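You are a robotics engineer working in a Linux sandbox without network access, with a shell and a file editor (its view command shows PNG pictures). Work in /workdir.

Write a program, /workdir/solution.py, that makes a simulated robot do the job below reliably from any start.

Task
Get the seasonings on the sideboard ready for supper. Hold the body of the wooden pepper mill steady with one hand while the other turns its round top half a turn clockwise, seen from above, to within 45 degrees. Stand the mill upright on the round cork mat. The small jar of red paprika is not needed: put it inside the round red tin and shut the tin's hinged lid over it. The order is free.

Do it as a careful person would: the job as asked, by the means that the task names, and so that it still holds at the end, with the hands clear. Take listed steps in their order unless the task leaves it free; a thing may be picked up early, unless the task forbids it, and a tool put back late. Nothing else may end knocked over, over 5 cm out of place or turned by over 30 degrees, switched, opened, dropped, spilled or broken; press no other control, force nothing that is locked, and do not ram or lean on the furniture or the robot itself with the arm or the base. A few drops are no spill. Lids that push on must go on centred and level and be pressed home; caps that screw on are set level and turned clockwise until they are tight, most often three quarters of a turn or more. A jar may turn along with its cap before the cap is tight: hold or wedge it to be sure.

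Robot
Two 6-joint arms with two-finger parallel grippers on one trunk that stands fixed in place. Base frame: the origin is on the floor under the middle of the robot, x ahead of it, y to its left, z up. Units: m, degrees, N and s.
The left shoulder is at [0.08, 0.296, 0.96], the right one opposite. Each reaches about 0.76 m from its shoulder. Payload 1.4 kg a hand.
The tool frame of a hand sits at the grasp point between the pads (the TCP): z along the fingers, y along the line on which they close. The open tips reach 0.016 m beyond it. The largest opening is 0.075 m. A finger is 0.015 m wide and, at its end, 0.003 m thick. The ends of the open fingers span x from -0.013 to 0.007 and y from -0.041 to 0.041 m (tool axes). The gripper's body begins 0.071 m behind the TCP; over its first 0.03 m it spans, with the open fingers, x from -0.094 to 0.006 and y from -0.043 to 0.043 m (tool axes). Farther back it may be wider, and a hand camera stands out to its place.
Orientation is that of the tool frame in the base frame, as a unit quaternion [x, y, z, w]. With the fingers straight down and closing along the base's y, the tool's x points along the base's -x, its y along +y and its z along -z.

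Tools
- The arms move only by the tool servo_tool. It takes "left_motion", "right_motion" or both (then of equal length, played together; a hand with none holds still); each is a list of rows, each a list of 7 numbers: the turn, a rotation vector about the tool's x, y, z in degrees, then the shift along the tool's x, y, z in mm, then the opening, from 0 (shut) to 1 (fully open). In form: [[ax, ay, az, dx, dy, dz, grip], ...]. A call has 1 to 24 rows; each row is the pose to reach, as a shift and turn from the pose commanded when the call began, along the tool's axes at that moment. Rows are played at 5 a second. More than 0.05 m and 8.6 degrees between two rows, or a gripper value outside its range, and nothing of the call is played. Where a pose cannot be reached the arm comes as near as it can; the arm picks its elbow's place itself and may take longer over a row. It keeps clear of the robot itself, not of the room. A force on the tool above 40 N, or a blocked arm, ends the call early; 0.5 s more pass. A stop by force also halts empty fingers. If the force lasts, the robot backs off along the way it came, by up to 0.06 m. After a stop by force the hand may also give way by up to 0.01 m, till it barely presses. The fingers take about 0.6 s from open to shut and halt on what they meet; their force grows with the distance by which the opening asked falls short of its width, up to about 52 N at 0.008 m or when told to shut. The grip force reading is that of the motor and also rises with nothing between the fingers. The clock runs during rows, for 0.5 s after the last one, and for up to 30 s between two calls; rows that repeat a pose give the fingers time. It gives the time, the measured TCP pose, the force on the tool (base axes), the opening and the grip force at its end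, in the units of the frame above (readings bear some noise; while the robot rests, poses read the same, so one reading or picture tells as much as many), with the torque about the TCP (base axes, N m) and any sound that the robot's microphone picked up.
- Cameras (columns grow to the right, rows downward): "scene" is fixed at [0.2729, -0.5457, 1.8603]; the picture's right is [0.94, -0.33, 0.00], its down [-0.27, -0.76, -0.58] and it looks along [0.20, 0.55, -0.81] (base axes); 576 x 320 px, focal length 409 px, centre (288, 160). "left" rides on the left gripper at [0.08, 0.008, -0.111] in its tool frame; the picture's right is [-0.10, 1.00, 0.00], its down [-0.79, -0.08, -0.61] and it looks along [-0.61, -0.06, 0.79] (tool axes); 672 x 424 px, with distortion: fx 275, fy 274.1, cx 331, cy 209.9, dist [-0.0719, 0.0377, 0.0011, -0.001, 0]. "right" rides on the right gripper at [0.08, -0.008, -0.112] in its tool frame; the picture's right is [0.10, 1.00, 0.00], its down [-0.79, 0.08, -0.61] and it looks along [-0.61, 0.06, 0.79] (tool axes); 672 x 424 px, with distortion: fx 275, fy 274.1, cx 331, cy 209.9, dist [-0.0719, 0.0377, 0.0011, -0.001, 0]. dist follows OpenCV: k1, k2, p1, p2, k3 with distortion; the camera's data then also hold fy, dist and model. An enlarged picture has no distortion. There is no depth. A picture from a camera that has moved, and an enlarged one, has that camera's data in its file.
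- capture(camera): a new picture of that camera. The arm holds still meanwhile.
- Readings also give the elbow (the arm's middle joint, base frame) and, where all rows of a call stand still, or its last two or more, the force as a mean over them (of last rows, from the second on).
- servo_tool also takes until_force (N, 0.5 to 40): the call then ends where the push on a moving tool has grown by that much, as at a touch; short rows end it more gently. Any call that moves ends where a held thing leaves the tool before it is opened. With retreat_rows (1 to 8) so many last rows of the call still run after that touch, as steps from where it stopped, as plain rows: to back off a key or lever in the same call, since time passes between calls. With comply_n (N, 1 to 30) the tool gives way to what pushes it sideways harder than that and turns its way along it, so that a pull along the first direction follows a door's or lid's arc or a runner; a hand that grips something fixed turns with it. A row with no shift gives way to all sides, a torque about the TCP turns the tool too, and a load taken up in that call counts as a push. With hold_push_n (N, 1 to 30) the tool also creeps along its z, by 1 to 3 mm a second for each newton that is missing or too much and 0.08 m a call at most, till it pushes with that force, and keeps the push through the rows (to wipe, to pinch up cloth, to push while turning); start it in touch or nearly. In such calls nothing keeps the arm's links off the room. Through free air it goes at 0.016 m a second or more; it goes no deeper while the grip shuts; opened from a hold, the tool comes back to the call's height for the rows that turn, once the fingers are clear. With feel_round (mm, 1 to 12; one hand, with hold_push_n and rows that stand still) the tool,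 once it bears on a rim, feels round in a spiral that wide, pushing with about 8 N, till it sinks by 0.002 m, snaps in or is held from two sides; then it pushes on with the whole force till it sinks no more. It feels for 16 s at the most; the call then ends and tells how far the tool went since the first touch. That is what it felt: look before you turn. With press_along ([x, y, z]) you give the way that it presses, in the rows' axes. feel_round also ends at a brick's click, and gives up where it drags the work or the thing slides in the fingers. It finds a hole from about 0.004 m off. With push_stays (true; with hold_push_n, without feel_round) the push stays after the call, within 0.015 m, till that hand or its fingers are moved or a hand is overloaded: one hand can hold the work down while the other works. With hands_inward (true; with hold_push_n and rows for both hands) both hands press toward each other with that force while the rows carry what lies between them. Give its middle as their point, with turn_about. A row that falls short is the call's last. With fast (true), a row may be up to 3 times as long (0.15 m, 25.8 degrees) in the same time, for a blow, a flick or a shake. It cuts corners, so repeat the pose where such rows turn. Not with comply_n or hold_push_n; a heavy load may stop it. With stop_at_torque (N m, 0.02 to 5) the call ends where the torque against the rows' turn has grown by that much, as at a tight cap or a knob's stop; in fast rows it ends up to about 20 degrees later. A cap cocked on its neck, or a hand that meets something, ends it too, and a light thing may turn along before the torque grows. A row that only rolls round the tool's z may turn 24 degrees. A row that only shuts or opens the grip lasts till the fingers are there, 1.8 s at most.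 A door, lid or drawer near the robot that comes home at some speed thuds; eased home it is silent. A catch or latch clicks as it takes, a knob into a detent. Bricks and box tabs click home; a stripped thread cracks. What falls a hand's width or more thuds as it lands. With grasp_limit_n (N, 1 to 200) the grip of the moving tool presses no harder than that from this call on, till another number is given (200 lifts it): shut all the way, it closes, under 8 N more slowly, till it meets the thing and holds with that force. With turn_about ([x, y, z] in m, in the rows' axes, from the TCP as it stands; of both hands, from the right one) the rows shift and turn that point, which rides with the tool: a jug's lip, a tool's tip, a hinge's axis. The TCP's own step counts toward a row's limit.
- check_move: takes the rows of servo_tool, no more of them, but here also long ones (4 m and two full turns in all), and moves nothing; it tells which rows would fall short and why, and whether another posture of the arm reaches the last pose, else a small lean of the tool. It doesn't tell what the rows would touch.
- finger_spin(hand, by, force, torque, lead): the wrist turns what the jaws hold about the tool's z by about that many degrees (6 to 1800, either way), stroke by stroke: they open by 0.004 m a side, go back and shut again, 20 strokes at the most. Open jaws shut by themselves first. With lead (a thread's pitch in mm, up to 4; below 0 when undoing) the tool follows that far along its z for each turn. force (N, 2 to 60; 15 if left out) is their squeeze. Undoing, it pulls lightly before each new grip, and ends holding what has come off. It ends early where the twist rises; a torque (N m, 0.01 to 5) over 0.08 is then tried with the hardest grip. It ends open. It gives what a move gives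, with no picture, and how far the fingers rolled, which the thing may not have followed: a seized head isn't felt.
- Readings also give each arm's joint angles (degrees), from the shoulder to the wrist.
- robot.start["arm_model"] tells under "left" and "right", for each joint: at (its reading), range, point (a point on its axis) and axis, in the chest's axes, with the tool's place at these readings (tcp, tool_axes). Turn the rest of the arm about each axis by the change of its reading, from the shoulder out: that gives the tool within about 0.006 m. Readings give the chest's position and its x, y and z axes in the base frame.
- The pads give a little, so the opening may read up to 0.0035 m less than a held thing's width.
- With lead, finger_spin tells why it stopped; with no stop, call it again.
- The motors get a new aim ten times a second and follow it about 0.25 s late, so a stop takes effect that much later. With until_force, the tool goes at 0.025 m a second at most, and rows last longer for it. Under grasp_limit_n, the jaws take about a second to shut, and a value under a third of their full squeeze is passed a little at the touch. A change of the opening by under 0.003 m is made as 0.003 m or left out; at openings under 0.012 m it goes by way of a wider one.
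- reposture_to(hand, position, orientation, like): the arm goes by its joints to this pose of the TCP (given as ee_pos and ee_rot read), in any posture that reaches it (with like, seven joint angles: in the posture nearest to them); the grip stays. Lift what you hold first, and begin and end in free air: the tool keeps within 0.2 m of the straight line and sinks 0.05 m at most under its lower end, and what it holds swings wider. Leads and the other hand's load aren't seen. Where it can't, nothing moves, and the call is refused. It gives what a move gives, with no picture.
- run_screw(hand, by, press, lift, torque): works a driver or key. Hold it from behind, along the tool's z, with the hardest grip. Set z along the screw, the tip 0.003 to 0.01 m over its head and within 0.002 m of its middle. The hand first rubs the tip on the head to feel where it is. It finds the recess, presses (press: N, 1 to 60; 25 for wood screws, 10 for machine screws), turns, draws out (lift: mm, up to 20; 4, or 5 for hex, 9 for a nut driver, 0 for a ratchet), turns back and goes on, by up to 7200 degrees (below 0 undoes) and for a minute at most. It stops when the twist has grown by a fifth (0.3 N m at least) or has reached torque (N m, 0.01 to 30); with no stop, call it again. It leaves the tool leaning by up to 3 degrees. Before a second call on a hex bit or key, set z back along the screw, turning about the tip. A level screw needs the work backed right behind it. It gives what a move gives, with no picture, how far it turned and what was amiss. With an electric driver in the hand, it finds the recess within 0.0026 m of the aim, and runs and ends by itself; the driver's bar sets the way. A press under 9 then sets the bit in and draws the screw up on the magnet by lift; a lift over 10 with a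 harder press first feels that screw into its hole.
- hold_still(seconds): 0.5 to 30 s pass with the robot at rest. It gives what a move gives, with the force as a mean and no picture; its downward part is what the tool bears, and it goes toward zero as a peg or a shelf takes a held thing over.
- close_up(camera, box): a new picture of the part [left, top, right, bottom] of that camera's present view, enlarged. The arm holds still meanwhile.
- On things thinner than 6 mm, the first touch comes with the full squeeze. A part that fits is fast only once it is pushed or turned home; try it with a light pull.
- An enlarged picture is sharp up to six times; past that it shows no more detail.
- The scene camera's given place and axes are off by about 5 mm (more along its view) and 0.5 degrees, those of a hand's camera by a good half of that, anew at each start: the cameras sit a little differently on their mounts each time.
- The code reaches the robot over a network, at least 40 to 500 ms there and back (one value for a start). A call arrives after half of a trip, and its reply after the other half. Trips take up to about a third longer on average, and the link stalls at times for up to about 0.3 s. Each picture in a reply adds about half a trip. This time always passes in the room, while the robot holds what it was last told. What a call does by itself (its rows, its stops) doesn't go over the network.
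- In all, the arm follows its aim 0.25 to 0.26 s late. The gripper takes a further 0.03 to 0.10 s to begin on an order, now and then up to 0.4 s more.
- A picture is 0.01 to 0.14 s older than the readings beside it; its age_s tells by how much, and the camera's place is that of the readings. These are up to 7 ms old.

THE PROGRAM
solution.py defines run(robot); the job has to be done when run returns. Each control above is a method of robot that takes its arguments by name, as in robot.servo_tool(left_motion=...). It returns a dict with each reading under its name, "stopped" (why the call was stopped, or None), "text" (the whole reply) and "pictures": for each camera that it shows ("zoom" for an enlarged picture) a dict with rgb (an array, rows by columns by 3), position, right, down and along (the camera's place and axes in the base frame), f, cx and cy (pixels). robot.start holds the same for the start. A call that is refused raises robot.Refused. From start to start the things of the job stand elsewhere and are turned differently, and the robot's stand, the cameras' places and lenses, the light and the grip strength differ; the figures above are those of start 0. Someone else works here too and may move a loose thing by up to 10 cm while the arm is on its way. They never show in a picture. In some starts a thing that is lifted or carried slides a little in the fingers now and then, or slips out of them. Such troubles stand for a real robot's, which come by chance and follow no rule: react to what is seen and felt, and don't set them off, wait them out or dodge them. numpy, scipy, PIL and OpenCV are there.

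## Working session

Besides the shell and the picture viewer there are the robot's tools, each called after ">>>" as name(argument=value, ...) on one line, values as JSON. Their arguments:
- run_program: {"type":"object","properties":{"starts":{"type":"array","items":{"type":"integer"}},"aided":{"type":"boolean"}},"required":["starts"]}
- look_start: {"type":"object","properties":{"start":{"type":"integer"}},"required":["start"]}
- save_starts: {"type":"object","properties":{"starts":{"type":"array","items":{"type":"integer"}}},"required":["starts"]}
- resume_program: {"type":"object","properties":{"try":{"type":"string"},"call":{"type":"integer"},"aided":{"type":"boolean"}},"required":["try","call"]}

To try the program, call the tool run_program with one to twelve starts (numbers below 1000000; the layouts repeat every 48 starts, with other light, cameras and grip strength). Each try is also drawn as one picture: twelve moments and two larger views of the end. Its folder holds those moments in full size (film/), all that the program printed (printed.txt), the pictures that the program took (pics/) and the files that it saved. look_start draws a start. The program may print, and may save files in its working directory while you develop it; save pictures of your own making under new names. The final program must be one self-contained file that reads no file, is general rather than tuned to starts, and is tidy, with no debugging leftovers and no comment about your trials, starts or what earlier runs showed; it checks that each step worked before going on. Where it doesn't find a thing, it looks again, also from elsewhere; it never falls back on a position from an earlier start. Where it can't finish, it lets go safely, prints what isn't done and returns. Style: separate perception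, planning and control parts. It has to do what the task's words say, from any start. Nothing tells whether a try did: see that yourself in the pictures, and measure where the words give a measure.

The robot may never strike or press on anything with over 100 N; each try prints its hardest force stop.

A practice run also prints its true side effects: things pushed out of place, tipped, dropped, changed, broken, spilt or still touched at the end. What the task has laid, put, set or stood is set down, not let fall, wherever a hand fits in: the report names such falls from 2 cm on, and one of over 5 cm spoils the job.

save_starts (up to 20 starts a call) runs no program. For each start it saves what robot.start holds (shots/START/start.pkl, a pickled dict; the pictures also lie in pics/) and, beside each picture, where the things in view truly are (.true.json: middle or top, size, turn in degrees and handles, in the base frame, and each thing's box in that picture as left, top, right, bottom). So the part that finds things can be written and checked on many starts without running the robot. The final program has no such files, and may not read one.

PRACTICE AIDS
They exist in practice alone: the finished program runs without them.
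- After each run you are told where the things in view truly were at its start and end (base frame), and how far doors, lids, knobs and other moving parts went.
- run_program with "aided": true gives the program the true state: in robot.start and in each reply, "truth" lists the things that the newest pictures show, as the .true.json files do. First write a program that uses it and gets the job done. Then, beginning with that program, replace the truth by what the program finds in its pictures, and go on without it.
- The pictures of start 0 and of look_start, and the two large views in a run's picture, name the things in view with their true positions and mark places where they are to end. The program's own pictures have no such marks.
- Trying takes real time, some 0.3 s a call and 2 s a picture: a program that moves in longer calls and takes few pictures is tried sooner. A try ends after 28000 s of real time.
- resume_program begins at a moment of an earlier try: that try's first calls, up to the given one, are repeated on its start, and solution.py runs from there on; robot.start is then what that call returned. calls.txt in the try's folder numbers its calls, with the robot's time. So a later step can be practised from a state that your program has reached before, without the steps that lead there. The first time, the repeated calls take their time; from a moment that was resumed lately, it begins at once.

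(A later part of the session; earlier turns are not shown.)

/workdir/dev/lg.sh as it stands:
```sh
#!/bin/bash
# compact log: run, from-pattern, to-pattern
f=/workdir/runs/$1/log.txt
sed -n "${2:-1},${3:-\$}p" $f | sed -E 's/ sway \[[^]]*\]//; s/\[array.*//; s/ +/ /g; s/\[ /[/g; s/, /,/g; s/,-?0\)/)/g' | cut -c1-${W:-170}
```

```bash
cd /workdir && grep -n "==" runs/022_start218/log.txt | cut -c1-170 | sed 's/\[array.*//'; n=$(grep -n "stopped in row" runs/022_start218/log.txt | head -1 | cut -d: -f1); W=200 dev/lg.sh 022_start218 $((n-32)) $((n+30)) | cut -c1-200
```

```text
21:== survey None turned 0 
29:== stow_jar Trouble('there is too little room to carry the jar') turned 0 
30:== clear_hands None turned 0 
82:== turn_top None turned 174 
124:== stand_mill None turned 174 
131:== stow_jar Trouble('there is too little room to carry the jar') turned 174 
134:== clear_hands None turned 174 
160:== stow_jar Trouble('the right hand was stopped: stopped in row 8 (right hand): the held thing left the tool; the commanded pose is now the measured one') turned 174 
165:== clear_hands None turned 174 
213:== stow_jar Trouble('the right hand does not hold the jar') turned 174 
218:== clear_hands None turned 174 
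235:== stow_jar Trouble('the right hand does not hold the jar') turned 174 
240:== clear_hands None turned 174 
288:== stow_jar Trouble('the right hand does not hold the jar') turned 174 
293:== clear_hands None turned 174 
307:== stand_mill Trouble('the left hand does not hold the mill') turned 174 
312:== clear_hands None turned 174 
327:== stand_mill Trouble('the left hand does not hold the mill') turned 174 
332:== clear_hands None turned 174 
346:== stand_mill Trouble('the left hand does not hold the mill') turned 174 
351:== clear_hands None turned 174 
365:== stand_mill Trouble('the left hand does not hold the mill') turned 174 
370:== clear_hands None turned 174 
384:== stand_mill Trouble('the left hand does not hold the mill') turned 174 
389:== clear_hands None turned 174 
404:== stand_mill Trouble('the left hand does not hold the mill') turned 174 
409:== clear_hands None turned 174 
410:== clear_hands None turned 174 
 plan_carry right margin -1.6 6.6s {'pick': [568,62,990,37,28,0],'put': [655,-298,1000,46,31,0]}
 plan_carry right margin -2.9 6.9s {'pick': [543,0,993,24,34,0],'put': [650,-306,1002,45,33,0]}
 plan_carry right margin -0.4 6.8s {'pick': [542,-51,994,26,28,0],'put': [656,-297,1004,48,29,0]}
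 plan_carry right margin -1.9 6.9s {'pick': [542,-101,993,22,30,0],'put': [654,-304,1003,44,32,0]}
 plan_carry right margin -0.3 6.6s {'pick': [543,49,996,36,27,0],'put': [653,-302,1007,47,30,0]}
== stow_jar Trouble('there is too little room to carry the jar') turned 174 
 plan_path left margin 36.5 0.0s {}
 t234 l 11 [375,331,1075,-33,41,0] lag [-0.7 -0.2 4.9] [-0.1 -0.9 -0.2] w75.1 F [0. -0.1 -2.8] 
== clear_hands None turned 174 
 see 27 left ['jar'] tin*(647,-307) mat*(552,329) mill*(553,327,14) jar*(569,62) lid*105 | chi0 mill 0.88/0.9 jar 0.92/0.9 lid 0.92/1.0 tin 0.96/0.8 mat 1.00/0.8
 plan_carry right margin 3.7 6.8s {'pick': [568,62,993,36,27,0],'put': [654,-301,1014,49,27,0]}
 plan_carry right margin 3.4 6.6s {'pick': [542,-2,997,41,28,0],'put': [653,-312,1019,44,29,0]}
 plan_carry right margin 3.4 6.7s {'pick': [543,-50,995,28,27,0],'put': [653,-311,1017,44,30,0]}
 plan_carry right margin 2.3 6.5s {'pick': [543,-100,993,24,29,0],'put': [652,-305,1014,47,29,0]}
 plan_carry right margin 2.9 6.4s {'pick': [543,49,991,35,26,0],'put': [653,-301,1013,49,28,0]}
 t267 r 2 [374,-330,1080,33,40,0] lag [-0.8 0.3 -0.1] [0.1 0.2 0.2] w69.9 F [0.3 -0.3 -0.1] 
 plan_path right margin 45.7 0.0s {}
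 t271 r 15 [510,17,1009,36,27,0] lag [1.9 3.9 -0.6] [0.1 -0.3 -0.1] w69.9 F [-1.9 -2. 0.4] 
 see 28 right ['jar'] tin(647,-307) mat*(552,329) mill*(552,327,14) jar*(569,63) lid105 | chi4 jar 0.78/1.0 mill 0.55/1.0 mat 0.93/0.9
 t274 r 3 [535,35,1005,36,27,0] lag [0. 2.5 -1.8] [-0.1 0.2 -0.2] w69.9 F [-7.2 -6. -2.2] 
 see 29 right ['jar'] tin(647,-307) mat*(552,329) mill*(552,327,14) jar*(569,62) lid105 | chi1 jar 0.78/1.0 mill 0.57/1.0 mat 0.93/0.9
 t276 r 4 [569,61,998,36,26,0] lag [-0.5 1.5 -3.9] [-0.4 0.5 -0.1] w69.9 F [-7.4 -5.1 -2.1] 
 t277 r 1 [569,61,994,36,27,0] lag [-1. 2.2 -4.6] [-0.5 0.5 -0.3] w69.9 F [-3.5 -3.7 -1.5] 
 t278 r 2 [569,62,995,36,27,0] lag [-1. 1.8 -4.7] [-0.1 0.5 0.1] w40.8 F [-3.8 -2.7 0. ] 
 t280 r 3 [565,58,996,36,29,0] lag [-0.7 0.2 18.1] [0.9 -1.5 -0.1] w40.8 F [3.9 2.4 -2.4] 
 t280 r 1 [566,59,1004,35,28,0] lag [0.4 1.7 17.2] [1.2 -1.9 0. ] w40.8 F [7.2 4.7 -0.2] 
 see 30 right ['jar'] tin(648,-307) mat*(552,329) mill*(552,327,14) jar*(565,59,9) lid105 | chi3 jar 0.89/0.7 mill 0.53/1.0 mat 0.99/0.7 tilt 2
 see 31 left ['tin'] tin(647,-307) mat*(552,329) mill*(552,327,14) jar*(565,58,9) lid*105 | chi1 mill 0.84/0.9 jar 0.91/0.5 lid 0.94/0.5 tin 0.96/0.2 mat 0.99/0.8 tilt 2
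 see 32 right ['tin'] tin(647,-307) mat*(552,329) mill*(552,327,14) jar*(565,58,9) lid105 | chi0 jar 0.88/0.7 mill 0.54/1.0 mat 0.99/0.7 tilt 2
 see 33 scene ['tin'] tin*(648,-308) mat(552,329) mill(552,327,14) jar(564,58,9) lid*105 | chi1 lid 0.81/1.0 tin 0.93/0.8 sway tilt 2
 plan_put right margin 3.8 2.5s {'put': [654,-302,1015,49,27,0]}
 plan_path right margin 7.8 26.0s {}
 t316 r 8 [546,-48,1097,44,22,0] lag [0. 0. 0.] [0. 0. 0.] w0.0 F [0. 1.1 -0.2] stopped in row 8 (right hand): the held thing left the tool; the commanded pose is now the measured one 
 TEXT clock: 315.6 | left_ee_pos: [0.3729,0.3327,1.0798] | left_ee_rot: [0.274,0.864,-0.099,0.411] | left_ft_force: [-0.2,0.0,-0.6] | left_moment: [0.0,0.01,0.02] | left_width: 0.0751 | left_finger_fo
== stow_jar Trouble('the right hand was stopped: stopped in row 8 (right hand): the held thing left the tool; the commanded pose is now the measured one') turned 174 
 t317 r 2 [546,-48,1097,44,22,0] lag [0. 0. -0.1] [0. 0. 0.] w75.1 F [-0.2 1.1 0.2] 
 t319 r 7 [499,-94,1121,44,20,0] lag [-3.2 -2.2 0.1] [-0.2 0.1 0.1] w75.1 F [2.7 1.8 0.4] 
 plan_path right margin 76.6 0.0s {}
 t322 r 10 [374,-330,1078,33,40,0] lag [0.1 -0.2 2.5] [0.1 0. 0. ] w75.1 F [-2.1 1.1 -3.7] 
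== clear_hands None turned 174 
 see 34 left ['jar'] tin*(647,-308) mat*(552,328) mill*(552,326,14) jar(550,-44) lid*105 | chi1 mill 0.84/0.9 jar 0.16/1.0 lid 0.93/1.0 tin 0.98/0.7 mat 0.99/0.7
 see 35 right ['jar'] tin*(648,-308) mat*(552,328) mill(552,327,14) jar(550,-44) lid*105 | chi1 lid 0.87/0.7 tin 1.00/0.8 jar -0.00/1.0 mill 0.51/1.0 mat 0.92/0.9
 see 36 scene ['jar'] tin*(647,-308) mat*(552,329) mill(552,327,14) jar(550,-44) lid*105 | chi1 lid 0.78/1.0 tin 1.00/0.3 jar -0.04/1.0 mat 0.94/0.3 sway 
 see 37 scene ['jar'] tin*(647,-308) mat*(552,329) mill*(552,327,14) jar(550,-44) lid*105 | chi0 lid 0.79/1.0 tin 1.00/0.8 jar -0.07/1.0 mill 0.62/1.0 mat 0.96/0.9 sway 
 plan_path right margin 81.8 0.0s {}
 t332 r 11 [372,-133,1076,18,40,0] lag [2. 3. 3.5] [0.3 -0.3 -0.2] w75.1 F [-3.4 -4.1 -5. ] 
 see 38 right ['jar'] tin*(647,-308) mat*(552,329) mill*(552,327,14) jar(550,-44) lid*105 | chi2 lid 0.88/0.7 jar -0.05/1.0 tin 0.95/0.8 mill 0.61/1.0 mat 0.99/0.9
 plan_path right margin 43.4 0.0s {}
 t337 r 12 [372,16,1075,-11,39,0] lag [0.1 2.4 -0.9] [-0.2 -0.1 -0.4] w75.1 F [-2.3 -6. -3.9] 
 see 39 right ['jar'] tin*(647,-308) mat*(552,329) mill*(552,327,14) jar(550,-44) lid*105 | chi2 jar 0.00/1.0 mill 0.77/0.5 lid 0.94/1.0 tin 0.91/0.8 mat 1.00/0.4
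 plan_path right margin 41.9 0.0s {}
 t347 r 29 [377,-428,1075,34,39,0] lag [0. -0.9 1.2] [0.4 -0.4 -0. ] w75.1 F [-1.5 4. -2.9] 
 see 40 right ['jar'] tin*(647,-308) mat*(552,329) mill*(552,327,14) jar(550,-44) lid*105 | chi1 lid 0.76/1.0 tin 0.96/0.7 jar -0.02/1.0 mill 0.56/1.0 mat 0.93/0.9
 plan_path right margin 41.9 0.0s {}
 t350 r 4 [374,-331,1080,41,40,0] lag [-0.3 1.3 0.1] [-0.4 0.1 -0.1] w75.1 F [2.1 -4. 2.9] 
 see 41 right ['jar'] tin*(647,-308) mat*(552,329) mill*(551,327,14) jar(550,-44) lid*105 | chi2 lid 0.86/0.7 tin 0.99/0.8 jar -0.05/1.0 mill 0.59/1.0 mat 0.98/0.9
 see 42 scene ['jar'] tin*(647,-308) mat*(552,329) mill*(551,327,14) jar(550,-44) lid*105 | chi0 lid 0.79/1.0 tin 1.00/0.8 jar -0.07/1.0 mill 0.63/1.0 mat 0.96/0.9 sway 
 plan_path left margin 92.1 0.0s {}
 t357 l 12 [373,133,1075,-31,41,0] lag [1. -3.3 4.8] [-0.5 -0.8 -0.1] w75.1 F [-1.8 3.2 -3. ] 
 see 43 left ['jar'] tin*(647,-308) mat*(552,329) mill(551,327,14) jar(550,-44) lid*105 | chi3 mill 0.72/0.2 jar 0.11/1.0 lid 0.81/0.5 tin 0.95/0.6 mat 1.00/0.3
 plan_path left margin 74.2 0.0s {}
 t362 l 11 [376,-18,1078,-6,40,0] lag [-2.1 -2.3 1.8] [-0. -0.1 0. ] w75.1 F [-3.3 6.5 -5.2] 
 see 44 left ['jar'] tin*(647,-307) mat*(552,329) mill(551,327,14) jar(550,-44) lid*105 | chi2 jar -0.00/1.0 lid 0.82/0.9 mill 0.31/0.1 tin 0.92/0.8 mat 1.00/0.4
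```

```bash
cd /workdir && W=200 dev/lg.sh 022_start244 '/== turn_top None/' | cut -c1-180
```

```text
== turn_top None turned 176 
 see 26 left ['mill'] tin(615,-212) mat*(565,411) mill*(540,129) lid*0 | chi1 mill 0.94/0.9 lid 0.88/0.7 tin 0.73/0.2 mat 1.00/0.6
 plan_carry left margin 20.0 1.1s {'pick': [540,129,972,-20,30,0],'put': [565,411,986,-20,30,0]}
 plan_path right margin 3.7 0.0s {}
 t225 r 28 [372,-330,1077,33,40,0] lag [-0.1 -0.3 3.4] [-0. 0.2 0.2] w74.9 F [-2.4 2.7 -4.1] 
 t226 l 2 [375,329,1080,-33,40,0] lag [-3.8 0.5 0.9] [-0. 0. -0.1] w74.5 F [1.7 1.1 1.4] 
 plan_path left margin 38.6 0.0s {}
 t229 l 13 [472,153,986,-20,31,0] lag [2.2 -0. 0.7] [-0.3 -0.7 0.2] w74.5 F [-2.8 3. -0.6] 
 see 27 left ['mill'] tin*(615,-212) mat(565,412) mill*(539,130) lid*0 | chi1 mill 0.96/1.0 tin 0.82/1.0 lid 0.86/0.5 mat 0.95/0.2
 t233 l 3 [496,145,978,-20,31,0] lag [3.8 -1.3 3.2] [-0.3 -0.7 0.1] w74.5 F [-5. 2.1 -0.1] 
 see 28 left ['mill'] tin*(615,-212) mat(565,412) mill*(539,130) lid*0 | chi5 mill 0.96/1.0 tin 0.82/1.0 lid 0.94/0.5
 t235 l 4 [534,131,969,-20,31,0] lag [4.9 -0.7 3.1] [-0.2 -0.7 0.2] w74.5 F [-5.4 1.7 -0.5] 
 t236 l 1 [539,130,974,-20,30,0] lag [4. -1. 0.3] [-0.1 -0.3 0.1] w74.5 F [-3.8 1.6 -0.7] 
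 t237 l 1 [539,130,972,-19,30,0] lag [3.6 -0.7 1. ] [-0.2 -0.5 0. ] w74.5 F [-3.8 1.6 -0.2] 
 t239 l 2 [539,130,972,-20,30,0] lag [3.5 -0.6 0.8] [-0. -0.5 0.2] w50.8 F [-2.3 0. -0.4] 
 t240 l 2 [528,133,974,-20,33,0] lag [5.1 -0.9 18.3] [-1. -2.3 0.2] w50.8 F [0.8 -1.6 -3.4] 
 t241 l 1 [532,133,978,-20,31,0] lag [8.7 -2.7 20.4] [-1.3 -3.5 0.1] w50.8 F [-2.7 0.8 -0.9] 
 see 29 left ['mill'] tin*(615,-213) mat(564,411) mill*(530,135,6) lid*0 | chi3 mill 0.72/0.7 tin 0.85/1.0 lid 0.91/0.5 tilt 2
 see 30 right ['mat'] tin*(616,-213) mat*(564,411) mill*(529,135,6) lid*0 | chi1 lid 0.58/0.8 tin 1.00/0.6 mill 0.85/0.5 mat 1.00/0.3 tilt 2
 plan_put left margin 20.0 0.4s {'put': [565,410,985,-20,29,0]}
 plan_path left margin 17.1 1.5s {}
 t247 l 6 [544,226,998,-16,29,-1] lag [3.4 -1.1 18.2] [-0.4 -3.3 -0.2] w50.8 F [3. -0.9 -2.8] 
 see 31 left ['mill'] tin*(616,-213) mat*(564,411) mill*(543,226,26) lid*0 | chi1 mill 0.70/0.6 tin 0.69/0.5 lid 0.94/0.3 mat 0.99/0.3 tilt 1
 t251 l 3 [548,277,1007,-16,28,-1] lag [6.3 0.6 15.9] [0.1 -2.8 -0.7] w50.8 F [-3.4 0. -4.1] 
 see 32 left ['mill'] tin*(616,-213) mat*(564,411) mill*(548,277,35) lid0 | chi0 mill 0.70/0.6 tin 0.68/0.4 lid 0.95/0.2 mat 1.00/0.4 tilt 1
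 t253 l 2 [552,301,1010,-17,28,-1] lag [6.6 0.6 11.6] [0.2 -2. -0.6] w50.8 F [-2.7 -1.6 -2.7] 
 see 33 left ['mill'] tin*(616,-213) mat*(564,411) mill*(551,300,39) lid0 | chi1 mill 0.69/0.6 tin 0.65/0.4 lid 0.89/0.2 mat 0.99/0.4 tilt 2
 t255 l 2 [557,331,1009,-19,28,-1] lag [5.7 0.7 11.6] [0.1 -2.2 -0.6] w50.8 F [-8.7 -2.5 -4.4] 
 see 34 left ['mill'] tin*(616,-213) mat*(564,411) mill*(556,331,38) lid0 | chi1 mill 0.69/0.6 tin 0.70/0.4 lid 0.96/0.2 mat 1.00/0.5 tilt 1
 t258 l 2 [561,352,1010,-20,29,-1] lag [5.3 2.7 10.3] [0.3 -2.3 -0.4] w50.8 F [-7.2 -3.6 -4.8] 
 see 35 left ['mill'] tin*(615,-213) mat*(564,411) mill*(560,352,39) lid*0 | chi1 mill 0.70/0.6 tin 0.63/0.4 lid 0.96/0.3 mat 1.00/0.5 tilt 1
 t259 l 2 [563,378,1004,-20,29,-1] lag [4.8 3.3 10.6] [0.5 -2. -0.6] w50.8 F [-4.5 -3.1 -3.2] 
 see 36 left ['mill'] tin*(615,-213) mat*(564,411) mill*(563,378,33) lid0 | chi0 mill 0.60/0.6 tin 0.69/0.4 lid 1.00/0.2 mat 0.99/0.5 tilt 1
 t262 l 2 [563,406,995,-20,29,-2] lag [6.4 2.2 10.7] [0.5 -2.2 -0.3] w50.8 F [-0.6 0. -1.4] 
 see 37 left ['mill'] tin*(615,-213) mat*(564,411) mill(562,406,22) lid0 | chi1 mill 0.49/0.6 tin 0.65/0.3 lid 1.00/0.2 mat 1.00/0.5 tilt 1
 see 38 right ['mill'] tin*(616,-213) mat*(564,412) mill*(564,404,-13) lid*0 | chi0 lid 0.59/0.8 tin 0.99/0.6 mill 0.49/0.6 mat 1.00/0.9 tilt 2
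 plan_put left margin 20.0 0.3s {'put': [563,411,1021,-20,29,1]}
 plan_path left margin 4.0 0.7s {}
 t266 l 3 [564,409,1020,-20,30,-2] lag [3.4 1.1 21.2] [0.9 -3. -0.2] w50.8 F [-3.3 -1.2 -5.2] 
 see 39 left ['mill'] tin*(616,-213) mat*(564,411) mill(563,407,13) lid0 | chi5 mill 0.20/0.7 tin 0.68/0.4 lid 0.95/0.2 mat 1.00/0.4 tilt 2
 see 40 right ['mill'] tin*(616,-213) mat*(564,412) mill*(557,408,-13) lid*0 | chi0 lid 0.57/0.8 tin 0.99/0.6 mill 0.15/0.6 mat 0.99/0.9 tilt 3
 plan_put left margin 20.0 0.3s {'put': [564,411,1046,-20,27,1]}
 plan_path left margin 4.0 0.6s {}
 t271 l 3 [567,409,1043,-20,28,-1] lag [1.4 0.4 23.7] [0.7 -3.3 -0.4] w50.8 F [-0.5 0.7 -4.3] 
 see 41 left ['mill'] tin(616,-213) mat(564,412) mill(564,407,11) lid0 | chi1 mill 0.23/0.6 lid 0.78/0.2 tin 0.72/0.2 mat 1.00/0.2 tilt 2
 see 42 right ['mill'] tin*(616,-213) mat*(564,412) mill(564,408,11) lid*0 | chi0 lid 0.58/0.8 tin 0.99/0.6 mill 0.27/0.8 mat 0.99/0.9 tilt 2
 see 43 scene ['mill'] tin(616,-212) mat*(564,412) mill(564,408,11) lid0 | chi11 mill 0.30/0.3 mat 0.88/0.6 sway tilt 2
 plan_put left margin 20.0 0.3s {'put': [564,411,1046,-20,27,1]}
 t276 l 2 [562,409,1031,-21,30,-2] lag [1.8 1.9 16. ] [1.1 -2.8 -0.2] w50.8 F [4. 1.1 1.3] 
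 t277 l 1 [562,409,1027,-21,30,-2] lag [2.4 2.3 16.6] [1.1 -2.9 -0.2] w50.8 F [4. 1.2 0.1] 
 t278 l 1 [561,409,1024,-21,30,-2] lag [2.8 2.6 15.9] [1. -2.9 -0.2] w50.8 F [3.8 1.2 0.3] 
 t279 l 1 [561,409,1021,-21,30,-2] lag [2.7 2.4 14.8] [1. -2.9 -0.2] w50.8 F [3.7 2. -0.2] 
 t280 l 2 [564,409,1024,-21,29,-1] lag [0.6 2.4 11.8] [0.8 -2.1 0.1] w74.9 F [2.9 1.8 -1.3] 
 t282 l 7 [502,436,1061,-20,27,1] lag [-4. -1.2 0.7] [0.2 0. -0.2] w74.9 F [6.5 3. 1. ] 
 see 44 left ['mill'] tin*(616,-211) mat*(564,414) mill*(555,403,14) lid*0 | chi2 mill 0.93/0.8 lid 0.82/0.6 tin 0.82/0.3 mat 1.00/0.4
== stand_mill None turned 176 
 plan_path left margin 24.5 0.0s {}
 t287 l 7 [375,331,1082,-33,40,0] lag [-3.5 -1.5 -2.3] [0.2 0.1 -0.3] w74.9 F [2.7 4.1 4.9] 
== clear_hands None turned 176 
 see 45 left tin*(616,-210) mat*(563,414) mill*(555,402,14) lid*0 | chi4 mill 0.88/1.0 lid 0.85/0.8 tin 0.90/0.6 mat 1.00/0.5
 see 46 right tin*(616,-211) mat*(563,414) mill*(555,402,14) lid*0 | chi0 lid 0.59/0.8 tin 0.99/0.6 mill 0.62/1.0 mat 1.00/0.9
```

View /workdir/runs/022_start218/film.png

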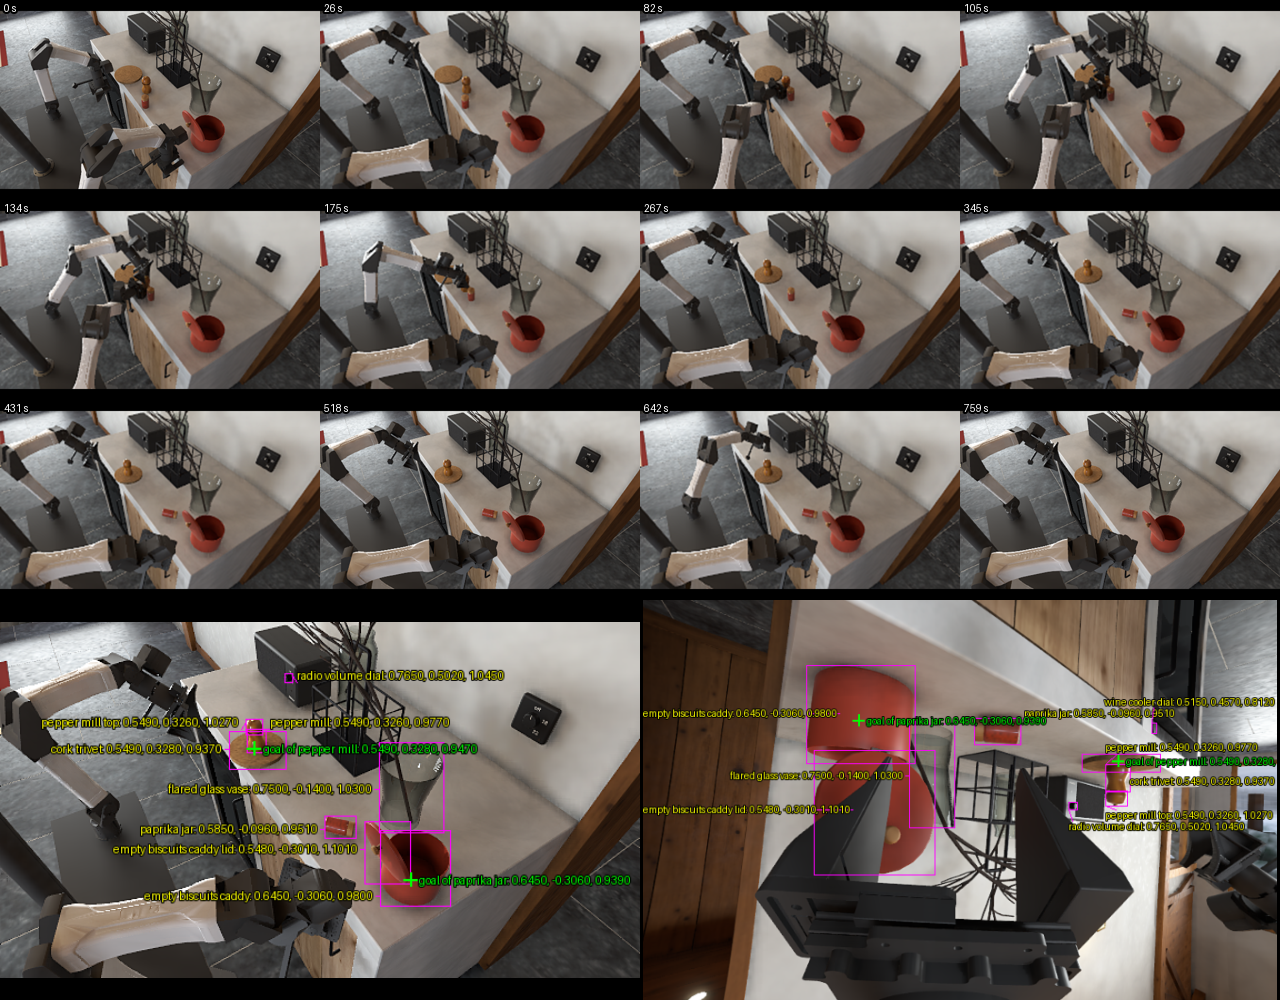

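```bash
cd /workdir && W=200 dev/lg.sh 022_start218 194 235 | grep -v "plan_path\|^ t" | cut -c1-200; echo ...; W=200 dev/lg.sh 022_start218 270 326 | grep -v "plan_path\|^ t" | cut -c1-200
```

```text
 see 46 left ['jar'] tin*(647,-307) mat*(551,329) mill*(551,327,14) jar*(578,-97) lid*105 | chi2 mill 0.85/1.0 jar 0.16/0.9 lid 0.94/0.3 tin 0.96/0.5 mat 1.00/0.6
 plan_carry right margin 2.6 6.4s {'pick': [578,-97,993,27,29,0],'put': [652,-307,1014,47,29,0]}
 plan_carry right margin 4.1 6.2s {'pick': [542,-2,996,39,26,0],'put': [654,-310,1017,45,29,0]}
 plan_carry right margin 3.0 6.2s {'pick': [542,-52,995,40,30,0],'put': [653,-312,1017,43,31,0]}
 plan_carry right margin 3.4 6.1s {'pick': [544,-100,994,17,28,0],'put': [653,-306,1015,47,28,0]}
 plan_carry right margin 3.0 6.0s {'pick': [542,48,992,46,28,0],'put': [653,-303,1013,48,28,0]}
 see 47 right ['jar'] tin*(647,-307) mat*(551,329) mill*(552,327,14) jar(578,-97) lid105 | chi2 jar 0.27/1.0 lid 0.98/0.2 tin 0.95/0.5 mill 0.58/1.0 mat 0.98/0.6
 see 48 left ['jar'] tin*(647,-307) mat*(551,329) mill*(552,327,14) jar*(578,-97) lid105 | chi1 mill 0.87/0.9 jar 0.39/1.0 lid 1.00/0.2 tin 0.97/0.5 mat 0.99/0.7
 see 49 right ['jar'] tin*(647,-307) mat*(551,329) mill(552,327,14) jar(578,-97) lid105 | chi2 jar 0.15/1.0 lid 0.83/0.1 tin 0.98/0.4 mill 0.50/1.0 mat 0.99/0.5
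 see 50 left ['jar'] tin*(647,-307) mat*(551,329) mill*(552,327,14) jar*(578,-97) lid105 | chi0 mill 0.88/0.9 jar 0.45/0.9 tin 0.95/0.5 mat 0.98/0.7
== stow_jar Trouble('the right hand does not hold the jar') turned 174 
== clear_hands None turned 174 
 see 51 left ['jar'] tin*(647,-307) mat*(551,329) mill*(552,327,14) jar*(579,-98) lid*105 | chi0 mill 0.86/0.9 jar 0.42/1.0 lid 0.90/1.0 tin 0.94/0.7 mat 0.99/0.7
 plan_carry right margin 6.5 6.1s {'pick': [579,-98,990,20,30,0],'put': [654,-320,1034,38,30,0]}
 plan_carry right margin 5.1 6.0s {'pick': [543,0,992,31,21,0],'put': [652,-309,1036,51,21,0]}
 plan_carry right margin 7.2 6.0s {'pick': [544,-50,991,25,31,0],'put': [654,-328,1035,35,31,0]}
 plan_carry right margin 5.8 6.0s {'pick': [543,-100,993,28,11,0],'put': [650,-318,1037,59,11,0]}
 plan_carry right margin 5.5 5.9s {'pick': [543,50,990,33,26,0],'put': [653,-307,1034,45,27,0]}
 see 52 right ['jar'] tin*(647,-307) mat*(551,329) mill*(552,327,14) jar(579,-97) lid105 | chi0 jar 0.06/1.0 lid 0.94/0.2 tin 0.96/0.5 mill 0.60/0.8 mat 0.99/0.5
 see 53 left ['jar'] tin*(647,-307) mat*(551,329) mill*(552,327,14) jar*(579,-97) lid105 | chi1 mill 0.86/0.9 jar 0.45/1.0 lid 1.00/0.2 tin 0.97/0.5 mat 1.00/0.7
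 see 54 right ['jar'] tin*(647,-307) mat*(551,329) mill*(552,327,14) jar(579,-97) lid105 | chi1 jar 0.04/1.0 lid 0.73/0.1 tin 0.98/0.4 mill 0.85/0.5 mat 1.00/0.4
 see 55 left ['jar'] tin*(647,-307) mat*(551,329) mill*(552,327,14) jar*(579,-97) lid105 | chi0 mill 0.86/0.9 jar 0.44/0.9 tin 0.97/0.5 mat 1.00/0.7
== stow_jar Trouble('the right hand does not hold the jar') turned 174 
...
 plan_carry right margin 5.5 6.6s {'pick': [579,-97,990,17,11,0],'put': [650,-304,1034,61,11,0]}
 plan_carry right margin 5.6 6.5s {'pick': [543,-1,991,30,26,0],'put': [653,-308,1035,45,26,0]}
 plan_carry right margin 5.3 6.6s {'pick': [544,-50,992,26,12,0],'put': [651,-318,1036,57,12,0]}
 plan_carry right margin 6.4 6.5s {'pick': [542,-101,996,23,8,0],'put': [649,-309,1040,62,8,0]}
 plan_carry right margin 7.3 6.6s {'pick': [544,50,997,32,8,0],'put': [649,-328,1041,60,8,0]}
 see 69 right ['jar'] tin*(647,-307) mat*(551,329) mill(640,549) jar(579,-97) lid*105 | chi1 jar 0.08/1.0 lid 0.81/0.3 tin 0.95/0.5 mill 0.11/0.3 mat 1.00/0.4
 see 70 left ['jar'] tin*(647,-307) mat*(551,329) mill(640,549) jar*(579,-97) lid*105 | chi1 jar 0.43/1.0 lid 0.96/0.5 tin 0.92/0.5 mat 0.88/0.8
 see 71 right ['jar'] tin*(647,-307) mat*(551,329) mill(640,549) jar(579,-97) lid*105 | chi2 jar 0.06/1.0 lid 0.89/0.3 tin 0.94/0.5 mat 0.90/0.3
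 see 72 left ['jar'] tin*(647,-307) mat*(551,329) mill(640,549) jar*(579,-97) lid*105 | chi0 jar 0.44/0.9 lid 0.90/0.4 tin 0.91/0.5 mat 0.88/0.8
== stow_jar Trouble('the right hand does not hold the jar') turned 174 
== clear_hands None turned 174 
 see 73 left ['mill'] tin*(647,-307) mat*(551,329) mill(640,549) jar*(580,-97) lid*105 | chi0 jar 0.43/1.0 lid 0.91/1.0 tin 0.95/0.7 mat 0.88/0.8
 see 74 right ['mill'] tin*(647,-307) mat*(551,329) mill*(640,548) jar(580,-97) lid*105 | chi1 lid 0.91/0.7 tin 1.00/0.8 jar 0.15/1.0 mill 0.63/1.0 mat 0.94/0.9
 plan_carry left margin 20.0 1.1s {'pick': [640,548,972,16,35,0],'put': [551,329,986,16,35,0]}
 see 75 left ['mill'] tin(647,-307) mat(551,329) mill(640,548) jar(580,-97) lid105 | chi3 mill 0.01/1.0 mat 0.98/0.2
 see 76 right ['mill'] tin*(647,-307) mat*(551,329) mill*(640,548) jar(580,-97) lid*105 | chi0 lid 0.89/0.7 tin 0.99/0.8 jar 0.14/1.0 mill 0.70/0.8 mat 0.92/0.9
 see 77 left ['mill'] tin(647,-307) mat(551,329) mill(640,548) jar(580,-97) lid105 | chi0 mill 0.01/1.0
 see 78 right ['mill'] tin*(647,-307) mat*(551,329) mill*(640,548) jar(580,-97) lid*105 | chi0 lid 0.89/0.8 tin 0.99/0.8 jar 0.14/1.0 mill 0.68/0.7 mat 0.90/0.9
== stand_mill Trouble('the left hand does not hold the mill') turned 174 
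== clear_hands None turned 174 
 see 79 left ['mill'] tin*(647,-308) mat*(551,329) mill(640,548) jar(580,-97) lid*105 | chi1 mill 0.01/0.3 jar 0.36/1.0 lid 0.94/1.0 tin 0.98/0.7 mat 0.90/1.0
 see 80 right ['mill'] tin*(647,-307) mat*(551,329) mill*(640,548) jar(580,-97) lid*105 | chi1 lid 0.91/0.8 tin 0.99/0.8 jar 0.15/1.0 mill 0.60/1.0 mat 0.94/0.9
 plan_carry left margin 20.0 1.1s {'pick': [640,548,972,16,37,0],'put': [551,329,986,16,37,0]}
 see 81 left ['mill'] tin(647,-307) mat(551,329) mill(640,548) jar(580,-97) lid105 | chi3 mill 0.01/1.0 mat 1.00/0.2
 see 82 right ['mill'] tin*(647,-308) mat*(551,329) mill*(640,547) jar(580,-97) lid*105 | chi0 lid 0.88/0.8 tin 0.99/0.8 jar 0.12/1.0 mill 0.68/0.8 mat 0.88/1.0
 see 83 left ['mill'] tin(647,-308) mat(551,329) mill(640,547) jar(580,-97) lid105 | chi0 mill 0.01/1.0
 see 84 right ['mill'] tin*(647,-308) mat*(551,329) mill*(640,548) jar(580,-97) lid*105 | chi0 lid 0.88/0.8 tin 0.99/0.8 jar 0.09/1.0 mill 0.65/0.7 mat 0.87/1.0
```

```bash
cd /workdir && python -c "
import cv2,numpy as np
a=[cv2.resize(cv2.imread('runs/022_start244/see%03d.jpg'%k),(672,424)) for k in (35,37,38,39)]
cv2.imwrite('dev/m.png',np.vstack([np.hstack(a[0:2]),np.hstack(a[2:4])]))"
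```

```text
(no output)
```

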